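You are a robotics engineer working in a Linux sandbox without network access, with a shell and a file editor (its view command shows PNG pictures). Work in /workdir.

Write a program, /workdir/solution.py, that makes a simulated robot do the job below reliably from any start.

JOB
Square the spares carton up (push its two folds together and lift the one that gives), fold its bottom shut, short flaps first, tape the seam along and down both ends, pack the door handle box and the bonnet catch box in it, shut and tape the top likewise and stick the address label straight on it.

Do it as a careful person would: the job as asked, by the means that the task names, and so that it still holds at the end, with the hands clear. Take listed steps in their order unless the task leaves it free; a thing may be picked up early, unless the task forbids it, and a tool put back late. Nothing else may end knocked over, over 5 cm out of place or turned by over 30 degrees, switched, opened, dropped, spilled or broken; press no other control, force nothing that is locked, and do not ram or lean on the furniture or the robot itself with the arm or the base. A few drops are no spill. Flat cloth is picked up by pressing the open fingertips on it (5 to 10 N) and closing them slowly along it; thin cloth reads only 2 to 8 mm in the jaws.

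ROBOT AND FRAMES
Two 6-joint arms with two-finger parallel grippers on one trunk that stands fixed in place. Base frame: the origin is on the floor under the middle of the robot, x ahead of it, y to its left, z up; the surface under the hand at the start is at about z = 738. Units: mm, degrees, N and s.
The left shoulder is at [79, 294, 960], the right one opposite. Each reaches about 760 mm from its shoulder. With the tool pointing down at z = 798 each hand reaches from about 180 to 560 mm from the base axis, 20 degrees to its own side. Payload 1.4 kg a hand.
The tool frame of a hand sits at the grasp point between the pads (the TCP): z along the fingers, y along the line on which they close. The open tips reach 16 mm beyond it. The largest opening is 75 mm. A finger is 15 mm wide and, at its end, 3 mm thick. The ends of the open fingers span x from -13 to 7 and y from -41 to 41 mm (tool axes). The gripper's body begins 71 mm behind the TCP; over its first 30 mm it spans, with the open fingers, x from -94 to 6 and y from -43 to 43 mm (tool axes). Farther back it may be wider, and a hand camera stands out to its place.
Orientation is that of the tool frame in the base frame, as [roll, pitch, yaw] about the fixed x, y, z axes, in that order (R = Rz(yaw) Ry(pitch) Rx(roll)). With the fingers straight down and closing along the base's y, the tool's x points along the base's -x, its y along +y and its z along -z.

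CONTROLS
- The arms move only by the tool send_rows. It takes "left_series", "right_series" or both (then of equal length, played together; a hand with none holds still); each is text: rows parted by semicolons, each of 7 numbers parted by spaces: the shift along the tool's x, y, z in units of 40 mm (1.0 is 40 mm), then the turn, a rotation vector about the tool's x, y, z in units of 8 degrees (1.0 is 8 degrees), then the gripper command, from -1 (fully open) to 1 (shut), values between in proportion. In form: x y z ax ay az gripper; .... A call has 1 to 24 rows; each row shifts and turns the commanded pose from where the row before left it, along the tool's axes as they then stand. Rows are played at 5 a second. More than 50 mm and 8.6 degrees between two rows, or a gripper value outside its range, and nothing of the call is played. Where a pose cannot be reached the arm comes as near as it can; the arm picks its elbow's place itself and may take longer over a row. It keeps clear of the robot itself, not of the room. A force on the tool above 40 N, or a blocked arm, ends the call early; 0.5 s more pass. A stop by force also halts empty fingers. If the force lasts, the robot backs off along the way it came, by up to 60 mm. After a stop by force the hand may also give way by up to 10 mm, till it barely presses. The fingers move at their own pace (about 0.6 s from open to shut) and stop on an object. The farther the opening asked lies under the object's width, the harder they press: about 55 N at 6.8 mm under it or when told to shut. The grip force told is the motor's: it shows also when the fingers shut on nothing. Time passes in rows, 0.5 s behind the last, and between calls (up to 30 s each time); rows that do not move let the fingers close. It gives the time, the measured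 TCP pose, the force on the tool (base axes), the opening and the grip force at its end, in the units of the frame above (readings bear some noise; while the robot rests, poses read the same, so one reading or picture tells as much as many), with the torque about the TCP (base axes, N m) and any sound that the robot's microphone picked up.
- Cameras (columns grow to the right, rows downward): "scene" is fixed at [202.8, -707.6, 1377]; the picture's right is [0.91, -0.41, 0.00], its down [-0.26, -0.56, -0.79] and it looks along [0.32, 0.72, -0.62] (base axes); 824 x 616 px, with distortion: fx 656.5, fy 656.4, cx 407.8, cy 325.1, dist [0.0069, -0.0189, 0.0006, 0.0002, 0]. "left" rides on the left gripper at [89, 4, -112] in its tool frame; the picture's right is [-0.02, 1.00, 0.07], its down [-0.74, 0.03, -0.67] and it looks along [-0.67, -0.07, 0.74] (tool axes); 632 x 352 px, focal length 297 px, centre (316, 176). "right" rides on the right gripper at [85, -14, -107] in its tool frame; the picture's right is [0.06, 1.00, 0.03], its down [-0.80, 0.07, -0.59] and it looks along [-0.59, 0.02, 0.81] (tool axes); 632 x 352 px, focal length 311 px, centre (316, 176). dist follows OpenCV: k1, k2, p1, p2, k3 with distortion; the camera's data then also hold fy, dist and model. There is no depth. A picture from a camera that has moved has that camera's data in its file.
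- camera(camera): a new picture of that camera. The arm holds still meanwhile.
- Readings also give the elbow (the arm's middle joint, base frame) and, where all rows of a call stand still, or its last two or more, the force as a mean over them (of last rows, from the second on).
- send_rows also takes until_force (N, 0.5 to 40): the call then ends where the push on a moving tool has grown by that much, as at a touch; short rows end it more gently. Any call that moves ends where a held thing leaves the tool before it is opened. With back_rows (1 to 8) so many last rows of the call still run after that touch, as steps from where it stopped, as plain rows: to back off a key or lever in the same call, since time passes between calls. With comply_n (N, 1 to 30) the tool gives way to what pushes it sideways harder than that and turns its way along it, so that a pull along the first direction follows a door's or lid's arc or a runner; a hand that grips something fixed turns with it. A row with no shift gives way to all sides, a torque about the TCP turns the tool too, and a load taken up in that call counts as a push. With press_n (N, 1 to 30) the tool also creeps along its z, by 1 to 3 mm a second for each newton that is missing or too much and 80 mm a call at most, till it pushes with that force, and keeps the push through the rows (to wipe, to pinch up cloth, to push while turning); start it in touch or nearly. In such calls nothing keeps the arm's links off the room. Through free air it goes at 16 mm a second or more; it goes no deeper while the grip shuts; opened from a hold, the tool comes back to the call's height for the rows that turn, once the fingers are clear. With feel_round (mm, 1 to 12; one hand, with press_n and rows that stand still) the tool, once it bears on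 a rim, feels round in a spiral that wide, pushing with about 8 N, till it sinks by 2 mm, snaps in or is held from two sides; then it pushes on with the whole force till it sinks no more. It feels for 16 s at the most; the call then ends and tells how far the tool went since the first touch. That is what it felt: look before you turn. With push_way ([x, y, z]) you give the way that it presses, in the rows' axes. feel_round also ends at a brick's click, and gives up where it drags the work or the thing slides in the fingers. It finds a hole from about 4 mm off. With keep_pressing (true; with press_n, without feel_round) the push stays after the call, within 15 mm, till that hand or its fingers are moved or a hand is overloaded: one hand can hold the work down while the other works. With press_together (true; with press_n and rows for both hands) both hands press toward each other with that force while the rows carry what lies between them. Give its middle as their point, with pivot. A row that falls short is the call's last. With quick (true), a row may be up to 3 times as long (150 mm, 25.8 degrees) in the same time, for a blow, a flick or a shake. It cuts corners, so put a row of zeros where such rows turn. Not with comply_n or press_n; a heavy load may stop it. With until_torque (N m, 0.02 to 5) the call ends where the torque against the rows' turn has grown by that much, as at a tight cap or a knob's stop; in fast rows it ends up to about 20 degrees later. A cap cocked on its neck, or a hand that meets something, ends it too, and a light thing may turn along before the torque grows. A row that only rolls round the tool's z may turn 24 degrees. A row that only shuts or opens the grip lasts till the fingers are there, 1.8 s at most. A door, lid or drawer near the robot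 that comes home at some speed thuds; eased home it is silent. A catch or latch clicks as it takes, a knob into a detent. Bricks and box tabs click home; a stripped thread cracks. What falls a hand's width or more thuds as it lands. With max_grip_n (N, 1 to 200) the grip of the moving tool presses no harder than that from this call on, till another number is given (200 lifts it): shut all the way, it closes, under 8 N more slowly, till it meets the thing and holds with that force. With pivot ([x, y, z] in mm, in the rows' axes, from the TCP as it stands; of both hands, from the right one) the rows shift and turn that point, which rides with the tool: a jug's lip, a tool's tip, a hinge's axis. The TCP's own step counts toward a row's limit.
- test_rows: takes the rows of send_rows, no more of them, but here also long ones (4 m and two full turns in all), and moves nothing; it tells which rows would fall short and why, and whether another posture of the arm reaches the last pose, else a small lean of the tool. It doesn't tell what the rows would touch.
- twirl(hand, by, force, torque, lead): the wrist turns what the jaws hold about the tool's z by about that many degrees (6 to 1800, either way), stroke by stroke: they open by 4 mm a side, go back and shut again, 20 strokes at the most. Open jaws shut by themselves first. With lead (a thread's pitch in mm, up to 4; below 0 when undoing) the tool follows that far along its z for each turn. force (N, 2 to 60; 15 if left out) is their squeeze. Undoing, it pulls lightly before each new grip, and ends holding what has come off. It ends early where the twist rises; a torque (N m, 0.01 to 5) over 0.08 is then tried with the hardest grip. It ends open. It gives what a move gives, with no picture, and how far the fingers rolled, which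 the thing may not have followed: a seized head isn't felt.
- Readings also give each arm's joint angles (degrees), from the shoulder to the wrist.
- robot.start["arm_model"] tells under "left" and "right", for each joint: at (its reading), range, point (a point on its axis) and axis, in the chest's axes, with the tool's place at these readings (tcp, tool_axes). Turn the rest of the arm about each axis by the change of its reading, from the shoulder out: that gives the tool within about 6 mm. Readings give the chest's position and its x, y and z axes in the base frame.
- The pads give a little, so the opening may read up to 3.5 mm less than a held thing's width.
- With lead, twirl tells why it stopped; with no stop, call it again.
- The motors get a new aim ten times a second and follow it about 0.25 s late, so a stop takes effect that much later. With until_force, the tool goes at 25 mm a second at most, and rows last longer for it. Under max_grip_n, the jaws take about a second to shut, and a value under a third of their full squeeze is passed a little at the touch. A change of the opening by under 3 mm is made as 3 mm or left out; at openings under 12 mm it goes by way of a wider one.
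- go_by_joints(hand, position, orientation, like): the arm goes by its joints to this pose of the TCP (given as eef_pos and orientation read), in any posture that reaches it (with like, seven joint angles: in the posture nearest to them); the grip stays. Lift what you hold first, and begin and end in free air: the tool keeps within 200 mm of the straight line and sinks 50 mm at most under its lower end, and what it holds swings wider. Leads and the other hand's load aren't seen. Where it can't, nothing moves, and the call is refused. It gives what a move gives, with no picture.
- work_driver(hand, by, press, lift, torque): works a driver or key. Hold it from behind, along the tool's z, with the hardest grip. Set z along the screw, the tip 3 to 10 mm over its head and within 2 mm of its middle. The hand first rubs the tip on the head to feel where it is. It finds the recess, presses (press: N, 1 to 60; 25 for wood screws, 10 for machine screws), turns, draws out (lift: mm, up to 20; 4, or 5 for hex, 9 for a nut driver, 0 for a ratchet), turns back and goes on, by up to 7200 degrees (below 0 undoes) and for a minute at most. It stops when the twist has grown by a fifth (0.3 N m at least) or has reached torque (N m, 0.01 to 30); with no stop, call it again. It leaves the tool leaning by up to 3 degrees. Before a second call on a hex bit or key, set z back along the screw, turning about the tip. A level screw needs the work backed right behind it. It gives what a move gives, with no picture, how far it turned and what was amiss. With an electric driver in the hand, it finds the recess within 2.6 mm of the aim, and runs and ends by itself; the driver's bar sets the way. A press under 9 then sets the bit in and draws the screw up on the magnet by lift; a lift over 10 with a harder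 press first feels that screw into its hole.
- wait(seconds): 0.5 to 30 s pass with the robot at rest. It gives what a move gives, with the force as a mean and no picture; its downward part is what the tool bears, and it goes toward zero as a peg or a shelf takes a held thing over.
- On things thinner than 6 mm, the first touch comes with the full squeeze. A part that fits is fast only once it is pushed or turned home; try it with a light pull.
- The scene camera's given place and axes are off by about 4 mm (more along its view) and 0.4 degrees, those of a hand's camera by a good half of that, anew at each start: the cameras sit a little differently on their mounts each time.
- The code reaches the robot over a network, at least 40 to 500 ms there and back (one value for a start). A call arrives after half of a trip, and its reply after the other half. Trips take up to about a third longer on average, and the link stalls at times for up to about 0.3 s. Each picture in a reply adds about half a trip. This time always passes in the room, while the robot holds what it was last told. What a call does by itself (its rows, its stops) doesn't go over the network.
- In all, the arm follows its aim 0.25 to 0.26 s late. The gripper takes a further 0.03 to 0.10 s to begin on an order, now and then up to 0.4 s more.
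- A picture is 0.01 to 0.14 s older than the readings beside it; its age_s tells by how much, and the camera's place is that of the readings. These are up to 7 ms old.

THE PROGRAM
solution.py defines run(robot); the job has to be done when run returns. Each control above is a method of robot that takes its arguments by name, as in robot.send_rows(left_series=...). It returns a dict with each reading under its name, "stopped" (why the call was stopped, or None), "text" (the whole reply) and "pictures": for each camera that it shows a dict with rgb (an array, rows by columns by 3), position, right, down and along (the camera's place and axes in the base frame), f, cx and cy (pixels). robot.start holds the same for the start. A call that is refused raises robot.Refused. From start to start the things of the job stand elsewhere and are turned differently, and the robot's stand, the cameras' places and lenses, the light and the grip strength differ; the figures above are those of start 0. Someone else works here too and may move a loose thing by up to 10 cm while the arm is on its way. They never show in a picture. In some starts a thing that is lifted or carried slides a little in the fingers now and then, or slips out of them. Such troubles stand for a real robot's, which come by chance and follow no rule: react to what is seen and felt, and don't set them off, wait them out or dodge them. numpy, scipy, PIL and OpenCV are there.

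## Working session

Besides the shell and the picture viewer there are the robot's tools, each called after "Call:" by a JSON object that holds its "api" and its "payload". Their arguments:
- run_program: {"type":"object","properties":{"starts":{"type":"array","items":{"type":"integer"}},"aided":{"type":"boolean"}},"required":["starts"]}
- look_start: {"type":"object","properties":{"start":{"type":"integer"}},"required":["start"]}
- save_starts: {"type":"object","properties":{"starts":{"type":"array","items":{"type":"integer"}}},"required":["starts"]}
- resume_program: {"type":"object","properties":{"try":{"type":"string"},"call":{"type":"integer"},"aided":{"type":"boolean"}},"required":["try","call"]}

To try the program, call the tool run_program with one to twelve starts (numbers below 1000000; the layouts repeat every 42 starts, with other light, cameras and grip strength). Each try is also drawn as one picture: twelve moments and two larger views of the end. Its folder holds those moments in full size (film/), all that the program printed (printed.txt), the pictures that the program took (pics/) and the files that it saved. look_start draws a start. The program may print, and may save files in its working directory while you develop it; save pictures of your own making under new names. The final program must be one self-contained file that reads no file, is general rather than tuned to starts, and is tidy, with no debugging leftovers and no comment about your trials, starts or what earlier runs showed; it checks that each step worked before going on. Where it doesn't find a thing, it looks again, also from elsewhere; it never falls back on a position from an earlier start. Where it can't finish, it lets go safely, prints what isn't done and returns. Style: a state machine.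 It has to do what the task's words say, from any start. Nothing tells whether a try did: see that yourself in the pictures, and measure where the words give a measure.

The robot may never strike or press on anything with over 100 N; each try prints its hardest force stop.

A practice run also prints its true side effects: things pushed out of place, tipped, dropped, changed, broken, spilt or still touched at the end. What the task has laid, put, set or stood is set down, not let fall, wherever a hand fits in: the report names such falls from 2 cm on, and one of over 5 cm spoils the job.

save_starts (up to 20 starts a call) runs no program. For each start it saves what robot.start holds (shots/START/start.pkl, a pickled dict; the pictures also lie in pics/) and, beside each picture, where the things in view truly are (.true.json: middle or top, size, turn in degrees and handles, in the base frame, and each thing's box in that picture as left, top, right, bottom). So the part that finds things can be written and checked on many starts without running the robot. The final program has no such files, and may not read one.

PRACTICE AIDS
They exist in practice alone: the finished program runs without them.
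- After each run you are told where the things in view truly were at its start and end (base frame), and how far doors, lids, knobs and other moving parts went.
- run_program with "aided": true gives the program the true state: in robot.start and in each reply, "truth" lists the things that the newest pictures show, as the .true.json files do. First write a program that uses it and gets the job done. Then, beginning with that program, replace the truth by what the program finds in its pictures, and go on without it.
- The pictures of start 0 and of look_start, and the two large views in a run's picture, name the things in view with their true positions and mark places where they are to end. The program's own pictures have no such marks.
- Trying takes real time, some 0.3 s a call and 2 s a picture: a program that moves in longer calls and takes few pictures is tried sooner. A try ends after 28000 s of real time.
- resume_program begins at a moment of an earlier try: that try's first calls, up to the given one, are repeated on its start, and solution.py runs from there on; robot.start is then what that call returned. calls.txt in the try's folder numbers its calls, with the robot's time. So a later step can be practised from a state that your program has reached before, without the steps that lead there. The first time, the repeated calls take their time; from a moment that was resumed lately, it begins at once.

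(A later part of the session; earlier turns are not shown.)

```bash
cd /workdir && cat src/kin.py src/rig.py
```

```text
import itertools
import math

import cv2
import numpy as np
from scipy.sparse import coo_matrix
from scipy.sparse.csgraph import connected_components
from scipy.spatial.transform import Rotation

HANDS = ("left", "right")
X, Y, Z = np.eye(3)


# ---------------------------------------------------------------- geometry

def vec(*values):
    return np.array(values, float)


def cos(degrees):
    return np.cos(np.radians(degrees))


def sin(degrees):
    return np.sin(np.radians(degrees))


def unit(v):
    return np.asarray(v, float) / np.linalg.norm(v, axis=-1, keepdims=True)


def rot(axis, degrees):
    """Rotation matrix about an axis."""
    x, y, z = unit(axis)
    k = np.array([[0, -z, y], [z, 0, -x], [-y, x, 0]])
    a = np.radians(degrees)[..., None, None]
    return np.eye(3) + np.sin(a) * k + (1 - np.cos(a)) * (k @ k)


def from_rotvec(degrees):
    angle = np.linalg.norm(degrees)
    return rot(degrees, angle) if angle > 1e-9 else np.eye(3)


def to_rotvec(R):
    return Rotation.from_matrix(R).as_rotvec(degrees=True)


def pose(p=(0, 0, 0), R=np.eye(3)):
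    T = np.zeros(np.broadcast_shapes(np.shape(p)[:-1], R.shape[:-2]) + (4, 4))
    T[..., :3, :3], T[..., :3, 3], T[..., 3, 3] = R, p, 1
    return T


def level(x, y, z, yaw):
    """A pose that is turned about the vertical alone."""
    return pose(vec(x, y, z), rot(Z, yaw))


def inv(T):
    return pose(-T[:3, :3].T @ T[:3, 3], T[:3, :3].T)


def apply(T, points):
    shift = T[..., None, :3, 3] if T.ndim > 2 and np.ndim(points) > 1 else T[..., :3, 3]
    return np.asarray(points, float) @ np.swapaxes(T[..., :3, :3], -1, -2) + shift


def axes(z, x):
    """The orientation with this z axis whose x axis is nearest to x."""
    z, y = unit(z), unit(np.cross(z, x))
    return np.stack([np.cross(y, z), y, z], -1)


def shifted(T, shift):
    return pose(T[:3, 3] + shift, T[:3, :3])


def blend(A, B, t):
    turn = to_rotvec(A[:3, :3].T @ B[:3, :3])
    return pose(A[:3, 3] + t * (B[:3, 3] - A[:3, 3]), A[:3, :3] @ from_rotvec(t * turn))


def apart(A, B):
    """Distance (mm) and angle (degrees) between two poses."""
    return (np.linalg.norm(A[:3, 3] - B[:3, 3]),
            np.linalg.norm(to_rotvec(A[:3, :3].T @ B[:3, :3])))


def wrap(degrees, period=360):
    return (degrees + period / 2) % period - period / 2


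def heading(v):
    return math.degrees(math.atan2(v[1], v[0]))


# ---------------------------------------------------------------- arm kinematics
# Joints, alike for both arms: base yaw, shoulder, elbow, wrist pitch, wrist yaw, roll.

BASE = {"left": vec(60, 300, 960), "right": vec(60, -300, 960)}
JOINT_AXES = (Z, Y, Y, Y, X, -Z)
JOINT_ZERO = vec(0, 0, 90, 90, 0, 0)
LINKS = (vec(20, 0, 0), vec(0, 0, 264), vec(245, 0, 60), vec(0, 0, -74), vec(0, 0, 0),
         vec(-44, 0, -166.3))
TOOL_DOWN = np.diag([-1.0, 1.0, -1.0])
JOINT_LOW = vec(-145, -88, 22, -88, -88, -118)
JOINT_HIGH = vec(145, 118, 175, 88, 88, 118)
STIFFNESS = vec(80, 80, 80, 10, 10, 10)     # N m per radian
TIP = vec(-3, 0, 16)


def tip_at(point, R):
    """The tool pose that puts the end of the fingers at a point."""
    return pose(point - R @ TIP, R)


def link_frames(hand, q):
    """The frame of each link at its joint, and last the tool's, for one posture or many."""
    q = np.asarray(q, float) - JOINT_ZERO
    p, R, frames = BASE[hand], np.eye(3), []
    for i, (axis, link) in enumerate(zip(JOINT_AXES, LINKS)):
        R = R @ rot(axis, q[..., i])
        frames.append(pose(p, R))
        p = p + R @ link
    return frames + [pose(p, R @ TOOL_DOWN)]


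def joints_for(hand, T):
    """Elbow-up joint angles of tool poses, and their least distance from a limit."""
    R = T[..., :3, :3] @ TOOL_DOWN
    x, y, z = np.moveaxis(T[..., :3, 3] - R @ LINKS[5] - BASE[hand], -1, 0)
    base = np.arctan2(y, x)
    R = rot(Z, -np.degrees(base)) @ R
    side = np.arcsin(np.clip(-R[..., 1, 2], -1, 1))
    pitch = np.arctan2(R[..., 0, 2], R[..., 2, 2])
    roll = -np.arctan2(R[..., 1, 0], R[..., 1, 1])
    out, up = np.hypot(x, y) - 20 + 74 * np.sin(pitch), z + 74 * np.cos(pitch)
    fore, span = math.hypot(245, 60), np.hypot(out, up)
    bend = np.arccos(np.clip((span ** 2 - 264 ** 2 - fore ** 2) / (2 * 264 * fore), -1, 1))
    shoulder = np.arctan2(out, up) - np.arctan2(fore * np.sin(bend), 264 + fore * np.cos(bend))
    elbow = bend + math.atan2(60, 245)
    q = wrap(np.degrees(np.stack([base, shoulder, elbow, pitch + np.pi - shoulder - elbow,
                                  side, roll], -1)))
    margin = np.minimum(q - JOINT_LOW, JOINT_HIGH - q).min(-1)
    return q, np.min([margin, 264 + fore - 3 - span, (np.hypot(x, y) - 70) / 2], 0)


def jacobian(hand, q, point):
    """Motion of a point of the tool (m per radian) and its turn, for each joint."""
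    frames = link_frames(hand, q)
    turn = np.array([F[:3, :3] @ a for F, a in zip(frames, JOINT_AXES)])
    arm = np.array([point - F[:3, 3] for F in frames[:6]]) / 1000
    return np.hstack([np.cross(turn, arm), turn])


# ---------------------------------------------------------------- clearance
# An arm is a set of balls (x, y, z, radius) on its links; the room is a set of blocks.

LINK_BALLS = {
    1: [(0, 0, 0, 55), (0, 0, 100, 40), (0, 0, 180, 40)],
    2: [(0, 0, 0, 50), (60, 0, 55, 40), (120, 0, 60, 32), (180, 0, 60, 32)],
    3: [(0, 0, 0, 44), (50, 0, -30, 30), (72, 0, -74, 40)],
    6: [(-44, 0, -166, 42), (-44, 0, -130, 38), (-68, 20, -90, 27), (-68, -20, -90, 27),
        (-20, 20, -90, 27), (-20, -20, -90, 27), (20, 0, -115, 14), (55, 0, -115, 14),
        (92, 0, -118, 24)]}
FINGER_BALLS = np.array([(-82, 2, -54, 13), (-52, 2, -48, 14), (-8, 2, -48, 15), (-28, 2, -30, 13),
                         (-6, 2, -12, 11), (-3, 1, 10, 5)])


def arm_balls(hand, q, opening, held=()):
    """The balls of an arm; the fingertips come last, after those of what it holds."""
    frames = link_frames(hand, q)
    fingers = np.repeat(FINGER_BALLS + vec(0, opening / 2, 0, 0), 2, 0)
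    fingers[::2, 1] *= -1
    groups = list(LINK_BALLS.items()) + [(6, np.vstack([np.reshape(held, (-1, 4)), fingers]))]
    centres = np.concatenate([apply(frames[i], np.array(b)[:, :3]) for i, b in groups], -2)
    return centres, np.concatenate([np.array(b)[:, 3] for _, b in groups])


def block(frame, low, high):
    """A block that spans from low to high in a frame."""
    low, high = vec(*low), vec(*high)
    return frame @ pose((low + high) / 2), np.abs(high - low) / 2


def gaps_to_blocks(balls, blocks):
    centres, radii = balls
    gap = np.full(centres.shape[:-1], 999.0)
    for frame, half in blocks:
        beyond = np.abs((centres - frame[:3, 3]) @ frame[:3, :3]) - half
        gap = np.minimum(gap, np.linalg.norm(np.maximum(beyond, 0), axis=-1)
                         + np.minimum(beyond.max(-1), 0))
    return gap - radii


def gap_between(a, b):
    distance = np.linalg.norm(a[0][..., :, None, :] - b[0][..., None, :, :], axis=-1)
    return (distance - a[1][:, None] - b[1]).min((-1, -2))


# ---------------------------------------------------------------- moving the arms
# A way is a list of stations. A station is a true tool pose, or such a pose and the force
# with which the tool is to push there; the soft joints are sent that much beyond the pose.

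NO_PUSH = np.zeros(3)
TRUNK = [block(np.eye(4), (-200, -440, 0), (180, 440, 866)),
         block(np.eye(4), (-100, -50, 0), (10, 50, 2000))]


class Trouble(Exception):
    """A step cannot go on as planned."""


def other_hand(hand):
    return HANDS[hand == "left"]


def with_push(station):
    return station if isinstance(station, tuple) else (station, NO_PUSH)


class Arm:
    """One arm: where it is read, where it truly aims, and what it holds."""

    def __init__(self, hand, reply):
        self.hand = hand
        self.offsets = np.zeros(6)          # true joint angles less the read ones
        self.read(reply)
        self.opening = self.width
        self.take(None)
        self.rest_here()

    def read(self, reply):
        turn = Rotation.from_euler("xyz", reply[self.hand + "_orientation"], degrees=True)
        self.reading = pose(reply[self.hand + "_eef_pos"], turn.as_matrix())
        self.read_joints = joints_for(self.hand, self.reading)[0]
        self.width = reply[self.hand + "_width"]

    def rest_here(self):
        self.command, self.joints = self.reading, self.read_joints + self.offsets
        self.push, self.trim = NO_PUSH, np.zeros(6)

    def take(self, thing, balls=(), weight=0, middle=TIP, point=TIP):
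        """Notes what the hand holds; point is where it then pushes from."""
        self.thing, self.held, self.point = thing, balls, point
        self.weight, self.middle = weight, middle

    @property
    def aim(self):
        return link_frames(self.hand, self.joints)[-1]

    @property
    def place(self):
        return link_frames(self.hand, self.read_joints + self.offsets)[-1]

    def balls(self):
        return arm_balls(self.hand, self.joints, self.width, self.held)

    def solve(self, poses):
        q, margin = joints_for(self.hand, poses)
        read = q - self.offsets
        return q, np.minimum(margin, np.minimum(read - JOINT_LOW, JOINT_HIGH - read).min(-1))

    def takes(self, postures, poses):
        """Whether the arm takes just these postures for their poses, with room to spare."""
        q, margin = self.solve(poses)
        return (np.abs(q - postures).max(-1) < 1) & (margin > 6)

    def command_for(self, q, push):
        tool = link_frames(self.hand, q)[-1]
        torque = (jacobian(self.hand, q, apply(tool, self.point))[:, :3] @ push
                  + jacobian(self.hand, q, apply(tool, self.middle))[:, 2] * self.weight)
        q = q - self.offsets + self.trim + np.degrees(torque / STIFFNESS)
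        return link_frames(self.hand, np.clip(q, JOINT_LOW + 0.3, JOINT_HIGH - 0.3))[-1]


class Rig:
    """Plans and plays the moves of both arms."""

    def __init__(self, robot):
        self.robot = robot
        self.arms = {hand: Arm(hand, robot.start) for hand in HANDS}
        self.sounds = ""

    def note(self, reply):
        for arm in self.arms.values():
            arm.read(reply)
        self.sounds += str(reply.get("heard") or "")
        return reply

    def wait(self, seconds):
        self.note(self.robot.wait(seconds=seconds))

    def play(self, rows, **options):
        """Plays rows of (joint angles, push, command) for one hand or both."""
        for first in range(0, len(next(iter(rows.values()))), 24):
            series = {}
            for hand in rows:
                arm, lines = self.arms[hand], []
                for arm.joints, arm.push, command in rows[hand][first:first + 24]:
                    step, arm.command = inv(arm.command) @ command, command
                    grip = np.clip(1 - arm.opening / 37.5, -1, 1)
                    numbers = [*step[:3, 3] / 40, *to_rotvec(step[:3, :3]) / 8, grip]
                    lines.append(" ".join(f"{n:.5f}" for n in numbers))
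                series[hand + "_series"] = "; ".join(lines)
            reply = self.note(self.robot.send_rows(**series, **options))
            lost = [h for h in rows if reply["stopped"] or f"{h} hand out of reach" in reply["text"]]
            for hand in lost:
                self.arms[hand].rest_here()
            if lost:
                raise Trouble(reply["stopped"] or "a pose was out of reach")

    def rows_along(self, legs, step, turn):
        """Cuts legs into rows; a leg gives, for each hand, joint angles and push at t in 0..1."""
        rows = {hand: [] for hand in legs[0]}
        last = {hand: self.arms[hand].command for hand in rows}
        for leg in legs:
            count = 1
            for hand, at in leg.items():
                point = pose(self.arms[hand].point)
                far, turned = apart(*[link_frames(hand, at(t)[0])[-1] @ point for t in (0, 1)])
                pushed = np.linalg.norm(at(1)[1] - at(0)[1])
                count = max(count, math.ceil(max(far / step, turned / turn, pushed / 2)))
            while True:
                new = {hand: [(*s, self.arms[hand].command_for(*s))
                              for s in map(at, np.linspace(0, 1, count + 1)[1:])]
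                       for hand, at in leg.items()}
                steps = [apart(a, b) for hand in new for a, b in
                         itertools.pairwise([last[hand]] + [row[2] for row in new[hand]])]
                if np.all(np.max(steps, 0) < (48, 8.4)):
                    break
                count += 1 + count // 3
                if count > 300:
                    raise Trouble("the arm cannot follow that way")
            for hand in rows:
                rows[hand] += new[hand]
                last[hand] = new[hand][-1][2]
        return rows

    def follow(self, step=20, turn=6, **ways):
        """Takes the hands straight from station to station, in step with each other."""
        def line(arm, a, b):
            point = pose(arm.point)

            def at(t):
                q, margin = arm.solve(blend(a[0] @ point, b[0] @ point, t) @ inv(point))
                if margin < -4:
                    raise Trouble(f"the {arm.hand} hand cannot reach that pose")
                return q, a[1] + t * (b[1] - a[1])
            return at

        legs = [{} for _ in range(max(map(len, ways.values())))]
        for hand, way in ways.items():
            arm = self.arms[hand]
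            way = [(arm.aim, arm.push)] + [with_push(s) for s in way + way[-1:] * len(legs)]
            for leg, (a, b) in zip(legs, itertools.pairwise(way)):
                leg[hand] = line(arm, a, b)
        self.play(self.rows_along(legs, step, turn))

    def go(self, step=20, turn=6, **stations):
        self.follow(step, turn, **{hand: [station] for hand, station in stations.items()})

    def jaws(self, squeeze=200, **openings):
        rows = {}
        for hand, opening in openings.items():
            arm = self.arms[hand]
            arm.opening = opening
            rows[hand] = [(arm.joints, arm.push, arm.command)]
        self.play(rows, max_grip_n=squeeze)

    def settle(self, hand):
        """Takes out, in free air, what friction leaves between aim and place."""
        arm = self.arms[hand]
        arm.trim = arm.trim + np.clip(arm.joints - arm.read_joints - arm.offsets, -2, 2)
        self.go(**{hand: arm.aim})

    def clearance(self, hand, q, blocks, opening, held, other, touching=False):
        """The least gap of each posture; with touching, the fingertips are left out."""
        balls = arm_balls(hand, q, opening, held)
        gaps = gaps_to_blocks(balls, blocks + TRUNK)
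        upper, lower = [(balls[0][..., part, :], balls[1][part])
                        for part in (slice(0, 4), slice(10, None))]
        gap = np.minimum(gaps[..., 1:-4 if touching else None].min(-1),
                         gap_between(upper, lower) - 10)
        return gap if other is None else np.minimum(gap, gap_between(balls, other) - 15)

    def rate(self, hand, ways, blocks, opening=0, held=(), other=None):
        """For each way, the least room that it leaves, in mm or in degrees of a joint."""
        poses = np.array([[with_push(station)[0] for station in way] for way in ways])
        q, room = self.arms[hand].solve(poses)
        room = room.min(-1)
        near = room > -5
        if near.any():
            gap = self.clearance(hand, q[near], blocks, opening, held, other, touching=True)
            room[near] = np.minimum(room[near], gap.min(-1))
        return room

    def choose(self, hand, make, options, blocks, cost=lambda *option: 0, **carried):
        """Of all combinations of options, the one for which make gives the best way."""
        options = list(itertools.product(*options))
        room = self.rate(hand, [make(*option) for option in options], blocks, **carried)
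        merit = 4 * np.minimum(room, 10) + 20 * np.minimum(room, 2) - [cost(*o) for o in options]
        if room[merit.argmax()] < -3:
            raise Trouble(f"the {hand} hand has no room for that")
        return options[merit.argmax()]

    def swing(self, hand, postures):
        """Takes an arm straight by its joints through some postures."""
        def line(a, b):
            return {hand: lambda t: (a + t * (b - a), NO_PUSH)}

        arm = self.arms[hand]
        arm.trim = np.zeros(6)
        legs = [line(a, b) for a, b in itertools.pairwise([arm.joints, *postures])]
        self.play(self.rows_along(legs, *((25, 6) if arm.thing else (40, 8))))

    def travel(self, hand, goal, blocks):
        """Takes a hand through free air, by way of up to two other postures."""
        arm, other = self.arms[hand], self.arms[other_hand(hand)].balls()
        start, (end, margin) = arm.joints, arm.solve(with_push(goal)[0])
        if margin < -3:
            raise Trouble(f"the {hand} hand cannot reach that pose")

        def gap(q):
            return self.clearance(hand, q, blocks, max(arm.width, arm.opening), arm.held, other)

        def free(a, b):
            t = np.linspace(0, 1, 4 + int(np.abs(b - a).max() / 2.5))
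            gaps = gap(a + t[:, None] * (b - a))
            return np.all(gaps >= np.minimum(12, np.minimum(gaps[0] - 2 + 40 * t,
                                                            gaps[-1] + 38 - 40 * t)))

        if free(start, end):
            return self.swing(hand, [end])
        random = np.random.default_rng(0)
        vias = (start + (end - start) * np.clip(random.uniform(-0.5, 1.5, (1500, 1)), 0, 1)
                + random.normal(size=(1500, 6)) * random.uniform(4, 35, (1500, 1)))
        vias = np.clip(vias, JOINT_LOW + 14, JOINT_HIGH - 14)
        vias = vias[arm.takes(vias, link_frames(hand, vias)[-1]) & (gap(vias) > 20)]
        vias = vias[np.argsort(sum(np.linalg.norm(vias - q, axis=1) for q in (start, end)))]
        firsts, lasts = [], []
        for via in vias[:400]:
            out, back = free(start, via), free(via, end)
            if out and back:
                return self.swing(hand, [via, end])
            firsts += [via] if out else []
            lasts += [via] if back else []
        for a, b in itertools.product(firsts[:40], lasts[:40]):
            if free(a, b):
                return self.swing(hand, [a, b, end])
        raise Trouble(f"the {hand} hand finds no free way")
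```

```bash
cd /workdir && cat src/eyes.py src/job.py src/hooks.py mk.py
```

```text
# ---------------------------------------------------------------- cameras

CAMERAS = HANDS + ("scene",)
FINGER_OUTLINE = np.array([(9, -3, 20), (9, 6, 20), (-14, -3, 19), (-14, 6, 19), (9, 28, -52),
                           (9, 28, -66), (9, -3, -66), (-60, -3, -33), (-94, -3, -42)], float)
PALM_OUTLINE = np.array([(8, y, z) for y in (-66, 66) for z in (-56, -90)], float)


def small_move(values):
    return pose(values[:3], from_rotvec(values[3:]))


def paint(image, corners, value=1):
    """Fills the convex hull of some pixel positions."""
    hull = cv2.convexHull(np.rint(np.clip(corners, -4000, 4000) * 16).astype(np.int32))
    cv2.fillConvexPoly(image, hull, value, cv2.LINE_8, 4)


class View:
    """A picture without distortion, and how the arms were read when it was taken."""

    def __init__(self, camera, picture, arms):
        self.camera, self.rgb = camera, np.ascontiguousarray(picture["rgb"], np.uint8)
        self.lens = np.array([[picture["f"], 0, picture["cx"] - 0.5],
                              [0, picture.get("fy", picture["f"]), picture["cy"] - 0.5], [0, 0, 1]])
        if "dist" in picture:
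            self.rgb = cv2.undistort(self.rgb, self.lens, np.array(picture["dist"], float))
        self.given = pose(picture["position"], axes(picture["along"], picture["right"]))
        self.place = self.given
        self.joints = {hand: arm.read_joints for hand, arm in arms.items()}
        self.widths = {hand: arm.width for hand, arm in arms.items()}

    def pixels(self, points):
        seen = (points - self.place[:3, 3]) @ self.place[:3, :3]
        return seen[..., :2] / np.maximum(seen[..., 2:], 5) @ self.lens[:2, :2] + self.lens[:2, 2]

    def robot_mask(self, offsets):
        """Where the robot's own parts may cover the picture."""
        mask = np.zeros(self.rgb.shape[:2], np.uint8)
        for hand in HANDS:
            q = self.joints[hand] + offsets[hand]
            if hand == self.camera:
                tool = link_frames(hand, q)[-1]
                finger = FINGER_OUTLINE + Y * self.widths[hand] / 2
                for outline in (finger, finger * (1, -1, 1), PALM_OUTLINE):
                    paint(mask, self.pixels(apply(tool, outline)))
                continue
            centres, radii = arm_balls(hand, q, self.widths[hand])
            for centre, radius in [*zip(centres, radii), (BASE[hand], 60)]:
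                depth = (centre - self.place[:3, 3]) @ self.place[:3, 2]
                if depth > 2 * radius:
                    size = (1.2 * radius + 5) * self.lens[0, 0] / depth
                    cv2.circle(mask, self.pixels(centre).astype(int).tolist(), int(size), 1, -1)
        return mask > 0


def features_of(view):
    """Directions (camera axes) and descriptors of the marked spots in a picture."""
    free = ~view.robot_mask({hand: 0 for hand in HANDS})
    spots, marks = cv2.SIFT_create(1200, contrastThreshold=0.015).detectAndCompute(
        cv2.cvtColor(view.rgb, cv2.COLOR_RGB2GRAY), free.astype(np.uint8))
    if len(spots) < 10:
        return np.zeros((0, 3)), np.zeros((0, 128))
    rays = np.array([(*np.subtract(s.pt, 0.25), 1) for s in spots]) @ np.linalg.inv(view.lens).T
    return (rays / np.linalg.norm(rays, axis=1, keepdims=True),
            np.sqrt(marks / marks.sum(1, keepdims=True)))


def shared_spots(features):
    """Every sighting of a spot that several pictures show: spot, picture and direction."""
    firsts = np.cumsum([0] + [len(rays) for rays, _ in features])
    links = [np.zeros((0, 2), int)]
    for (i, (a, a_marks)), (j, (b, b_marks)) in itertools.combinations(enumerate(features), 2):
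        if not len(a) or not len(b):
            continue
        unlike = 1 - a_marks @ b_marks.T
        mate, nearest = unlike.argmin(1), np.partition(unlike, 1, 1)
        sure = np.flatnonzero((nearest[:, 0] < 0.56 * nearest[:, 1])
                              & (unlike.argmin(0)[mate] == range(len(a))))
        if len(sure) < 14:
            continue
        fit = cv2.findEssentialMat(*[r[:, :2] / r[:, 2:] for r in (a[sure], b[mate[sure]])],
                                   np.eye(3), cv2.RANSAC, 0.999, 0.004)[1]
        if fit is not None and np.count_nonzero(fit) >= 14:
            links.append(np.c_[firsts[i] + sure, firsts[j] + mate[sure]][fit.ravel() > 0])
    links = np.vstack(links)
    graph = coo_matrix((np.ones(len(links)), links.T), (firsts[-1], firsts[-1]))
    spot = connected_components(graph, directed=False)[1]
    often = np.bincount(spot)[spot] >= 3
    return (np.unique(spot[often], return_inverse=True)[1],
            np.repeat(range(len(features)), np.diff(firsts))[often],
            np.vstack([rays for rays, _ in features])[often])


class Calibration:
    """The offsets of the joint readings and of the cameras on their mounts."""

    SPREAD = np.array([[4] * 6, [4] * 6, [2, 2, 3, .25, .25, .25], [2, 2, 3, .25, .25, .25],
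                       [12, 12, 12, .5, .5, .5]])

    def __init__(self, values=np.zeros(30)):
        values = np.reshape(values, (5, 6))
        self.offsets = dict(zip(HANDS, values))
        self.mounts = dict(zip(CAMERAS, map(small_move, values[2:])))

    def place_of(self, view):
        place = view.given @ self.mounts[view.camera]
        if view.camera == "scene":
            return place
        q = view.joints[view.camera]
        read, true = link_frames(view.camera, [q, q + self.offsets[view.camera]])[-1]
        return true @ inv(read) @ place

    def cross(self, views, sightings, weights):
        """Where the rays to each spot cross, and by how many pixels each ray misses it."""
        spot, number, rays = sightings
        places = np.array([self.place_of(view) for view in views])[number]
        eyes, rays = places[:, :3, 3], np.einsum("nij,nj->ni", places[:, :3, :3], rays)
        across = np.eye(3) - rays[:, :, None] * rays[:, None]
        total = coo_matrix((weights, (spot, range(len(spot)))))
        spots = np.linalg.solve((total @ across.reshape(-1, 9)).reshape(-1, 3, 3) + 1e-12 * np.eye(3),
                                (total @ np.einsum("nij,nj->ni", across, eyes))[..., None])[..., 0]
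        sight = spots[spot] - eyes
        return spots, 320 * (sight / np.linalg.norm(sight, axis=1, keepdims=True) - rays)

    @classmethod
    def fitted(cls, views, features):
        """The calibration under which all pictures agree, the spots' places, and how many
        spots of each picture bear it out."""
        sightings = spot, number, _ = shared_spots(features)
        if len(spot) < 200:
            raise Trouble("the pictures have too little in common")
        values, spread, weights = np.zeros(30), cls.SPREAD.ravel(), np.ones(len(spot))
        share = np.minimum(1, 120 / np.bincount(number)[number])
        for scale in (60, 40, 25, 15, 10, 7, 5, 3.5, 2.5, 2, 1.5, 1.2, 1.2, 1.2):
            for _ in range(2):
                miss = cls(values).cross(views, sightings, weights)[1]
                weights = share / (1 + (miss ** 2).sum(1) / scale ** 2) ** 2 + 1e-6
            spots, miss = cls(values).cross(views, sightings, weights)
            slopes = np.array([(cls(values + d).cross(views, sightings, weights)[1] - miss).ravel()
                               for d in np.eye(30) * 0.01]) / 0.01
            weighted = slopes * np.repeat(weights - 1e-6, 3) / (2 * scale) ** 2
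            values = values - np.linalg.solve(weighted @ slopes.T + np.diag(spread ** -2.0),
                                              weighted @ miss.ravel() + values / spread ** 2)
        true = np.linalg.norm(miss, axis=1) < 1.2
        return (cls(values), spots[np.bincount(spot, true) >= 3],
                np.bincount(number, true, len(views)))


class Eyes:
    """Takes pictures and places them in the room."""

    def __init__(self, rig):
        self.rig, self.calibration = rig, Calibration()
        self.mounts, self.random = {}, np.random.default_rng(0)
        for hand, arm in rig.arms.items():
            self.mounts[hand] = inv(arm.reading) @ View(
                hand, rig.robot.start["pictures"][hand], rig.arms).given

    def look(self, *cameras):
        self.rig.wait(0.5)
        views = []
        for camera in cameras:
            reply = self.rig.robot.camera(camera=camera)
            views.append(View(camera, reply["pictures"][camera], self.rig.arms))
            views[-1].place = self.calibration.place_of(views[-1])
        return views

    def viewpoints(self, hand, targets, places, blocks):
        """Postures that face a hand's camera from places to targets, and which are free."""
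        arm, other = self.rig.arms[hand], self.rig.arms[other_hand(hand)]
        sights = targets - places
        rolls = rot(Z, self.random.uniform(-120, 120, len(places)))
        turns = axes(sights, np.cross(sights, Z)) @ rolls @ rot(X, -6)
        q, margin = arm.solve(pose(places, turns) @ inv(self.mounts[hand]))
        free = (margin > 8) & (-np.sign(BASE[hand][1]) * q[:, 0] < 72)
        free[free] = self.rig.clearance(hand, q[free], blocks, arm.width, arm.held,
                                        other.balls()) > 15
        if not free.any():
            raise Trouble(f"the {hand} camera cannot be turned there")
        return q[free], places[free]

    def look_at(self, hand, target, place, blocks):
        """A picture of a target from about a place."""
        scatter = self.random.normal(size=(4000, 3)) * self.random.uniform(10, 180, (4000, 1))
        q, places = self.viewpoints(hand, target, place + scatter, blocks)
        effort = np.linalg.norm(q - self.rig.arms[hand].joints, axis=1)
        best = np.argmin(np.linalg.norm(places - place, axis=1) + 0.3 * effort)
        self.rig.travel(hand, link_frames(hand, q[best])[-1], blocks)
        return self.look(hand)


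# ---------------------------------------------------------------- the job

HOME = {"left": vec(-50, -5, 95, 80, 0, 0), "right": vec(36, -18, 108, 80, 0, 0)}
FOLDED = vec(0, -55, 112, 85, 0, 0)
UNSEEN_ROOM = [block(np.eye(4), (0, -1500, 0), (1500, 1500, 855)),
               block(level(158, 321, 0, -38), (0, 0, 0), (1500, 900, 2500)),
               block(np.eye(4), (520, -1500, 0), (1500, 1500, 1040)),
               block(np.eye(4), (290, -1500, 0), (1500, -400, 1040))]


def spread_out(postures, count):
    """Picks postures that differ most, in the order of a short round trip."""
    scaled = postures / postures.std(0)
    distance = np.linalg.norm(scaled[:, None] - scaled, axis=-1)
    picked = [0]
    while len(picked) < count:
        picked.append(distance[picked].min(0).argmax())
    trip = [picked.pop()]
    while picked:
        trip.append(min(picked, key=lambda i: np.linalg.norm(postures[i] - postures[trip[-1]])))
        picked.remove(trip[-1])
    return postures[trip]


class Job:
    def __init__(self, robot):
        self.rig = Rig(robot)
        self.eyes = Eyes(self.rig)

    def come_home(self):
        for hand, arm in self.rig.arms.items():
            outside = hand == "left" and arm.joints[0] > 0
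            arm.opening = 0
            drawn_in = FOLDED if outside else HOME[hand]
            self.rig.swing(hand, [np.r_[yaw, drawn_in[1:]] for yaw in (arm.joints[0], HOME[hand][0])]
                           + [HOME[hand]])

    def calibrate(self):
        rig, eyes, random = self.rig, self.eyes, np.random.default_rng(0)
        views = eyes.look(*CAMERAS)
        features = [features_of(view) for view in views]
        for hand in HANDS[::-1]:
            marked = []
            for view, (rays, _) in zip(views, features):
                rays = rays @ view.place[:3, :3].T
                marked += list(view.place[:3, 3] + rays * (820 - view.place[2, 3]) / rays[:, 2:])
            middle = np.median([p for p in marked if 250 < p[0] < 950 and -750 < p[1] < 300], 0)
            middle = 0.7 * middle + 0.3 * vec(400, -80, 740)
            places = random.uniform((50, -500, 980), (500, 300, 1280), (15000, 3))
            places = places[np.abs(np.linalg.norm(places - middle, axis=1) - 510) < 210]
            targets = middle + random.uniform(-70, 70, places.shape)
            postures = eyes.viewpoints(hand, targets, places, UNSEEN_ROOM)[0]
            print(hand, middle, len(postures))
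            for q in spread_out(postures, 18):
                rig.travel(hand, link_frames(hand, q)[-1], UNSEEN_ROOM)
                views += eyes.look(hand)
                features.append(features_of(views[-1]))
            for target in {"left": [(330, 170), (560, 100), (420, -130)], "right": [(300, 250), (560, 100), (420, -130), (450, -560), (190, -520)]}[hand]:
                target = vec(*target, 760)
                views += eyes.look_at(hand, target, target + Z * 370 + 150 * unit(BASE[hand] - target), UNSEEN_ROOM)
                print(hand, target, rig.arms[hand].joints, (rig.arms[hand].aim @ eyes.mounts[hand])[:3, 3])
                features.append(features_of(views[-1]))
            rig.travel(hand, link_frames(hand, HOME[hand])[-1], UNSEEN_ROOM)

    def run(self):
        self.come_home()
        self.calibrate()


def run(robot):
    Job(robot).run()


# ======== dev hooks
import pickle, builtins, base64, zlib, time as _time, traceback as _tb
np.set_printoptions(precision=1, suppress=True, linewidth=170)
_LOG=open('out.txt','w'); _CALLS=[]; _VIEWS=[]; _SNAPS=[]
def print(*a): builtins.print(*a,file=_LOG,flush=True)
def _freeze(o):
    if isinstance(o,_Rec): return {'__c':'robot'}
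    if isinstance(o,dict): return {k:_freeze(v) for k,v in o.items()}
    if type(o) in (list,tuple): return type(o)(_freeze(v) for v in o)
    if type(o).__name__ in globals() and hasattr(o,'__dict__') and not callable(o):
        return {'__c':type(o).__name__,'__id':id(o),**{k:_freeze(v) for k,v in vars(o).items() if not (isinstance(o,View) and k not in('camera','lens','given','place','joints','widths','number'))}}
    return o
def _thaw(o,robot,seen):
    if isinstance(o,dict) and '__c' in o:
        if o['__c']=='robot': return robot
        if o['__id'] not in seen:
            seen[o['__id']]=x=object.__new__(globals()[o['__c']]); vars(x).update({k:_thaw(v,robot,seen) for k,v in o.items() if k[:2]!='__'})
        return seen[o['__id']]
    if isinstance(o,dict): return {k:_thaw(v,robot,seen) for k,v in o.items()}
    if type(o) in (list,tuple): return type(o)(_thaw(v,robot,seen) for v in o)
    return o
class _Rec:
    def __init__(s,robot): s.robot=robot; s.start=s.last=robot.start; s.Refused=robot.Refused; s.pics=0; s.truth={}
    def __getattr__(s,name):
        def call(**kw):
            r=getattr(s.robot,name)(**kw); s.pics+=name=='camera'
            if 'clock' in r: s.last=r
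            s.truth.update({t['name']:dict(t,clock=s.last['clock']) for t in r.get('truth') or []})
            _CALLS.append((name,kw,{k:v for k,v in r.items() if k!='pictures'}))
            if name=='send_rows':
                for l in r['text'].split('\n'):
                    if l and not l.startswith(('left_','right_','chest','clock','left j','right j','stops so','hardest','stopped')): print('  !',r['clock'],l[:170])
            return r
        return call
_vinit=View.__init__
def _vi(self,camera,picture,arms):
    _vinit(self,camera,picture,arms); self.number=_R.pics; _VIEWS.append(_freeze(self))
View.__init__=_vi
def run(robot):
    global _R,_J
    _R=_Rec(robot); _J=None
    try:
        if _RESUME:
            _J=_thaw(pickle.loads(zlib.decompress(base64.b64decode(_RESUME))),_R,{})
        else: _J=Job(_R)
        _main(_J)
    except Exception: print(_tb.format_exc()[-900:])
    finally: pickle.dump(dict(calls=_CALLS,views=_VIEWS,snaps=_SNAPS,end=_freeze(_J)),open('log.pkl','wb'))
def _main(job): job.run()
"""python3 mk.py [final] [x=EXP] [r=RUNDIR:SNAP]  builds solution.py"""
import sys,pickle,base64,zlib,glob,os
A=dict((a+'=').split('=')[:2] for a in sys.argv[1:])
src=''.join(open('src/%s.py'%n).read() for n in ('kin','rig','eyes','things','job') if os.path.exists('src/%s.py'%n))
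if 'final' not in A:
    res=None
    if 'r' in A:
        d,k=A['r'].split(':'); d=glob.glob('runs/'+d)[0]; L=pickle.load(open(d+'/log.pkl','rb'))
        name,clock,snap=L['snaps'][int(k)]
        C=[l.split() for l in open(d+'/calls.txt') if 'camera' not in l]; n=min(C,key=lambda l:abs(float(l[1])-clock))
        print('resume',d[5:],name,clock,'call',n); res=base64.b64encode(zlib.compress(pickle.dumps(snap)))
    src+=open('src/hooks.py').read()+'_RESUME=%r\n'%res+(open('src/hooks2.py').read() if os.path.exists('src/hooks2.py') else '')+(open('exp/%s.py'%A['x']).read() if 'x' in A else '')
open('solution.py','w').write(src); compile(src,'solution.py','exec')
```

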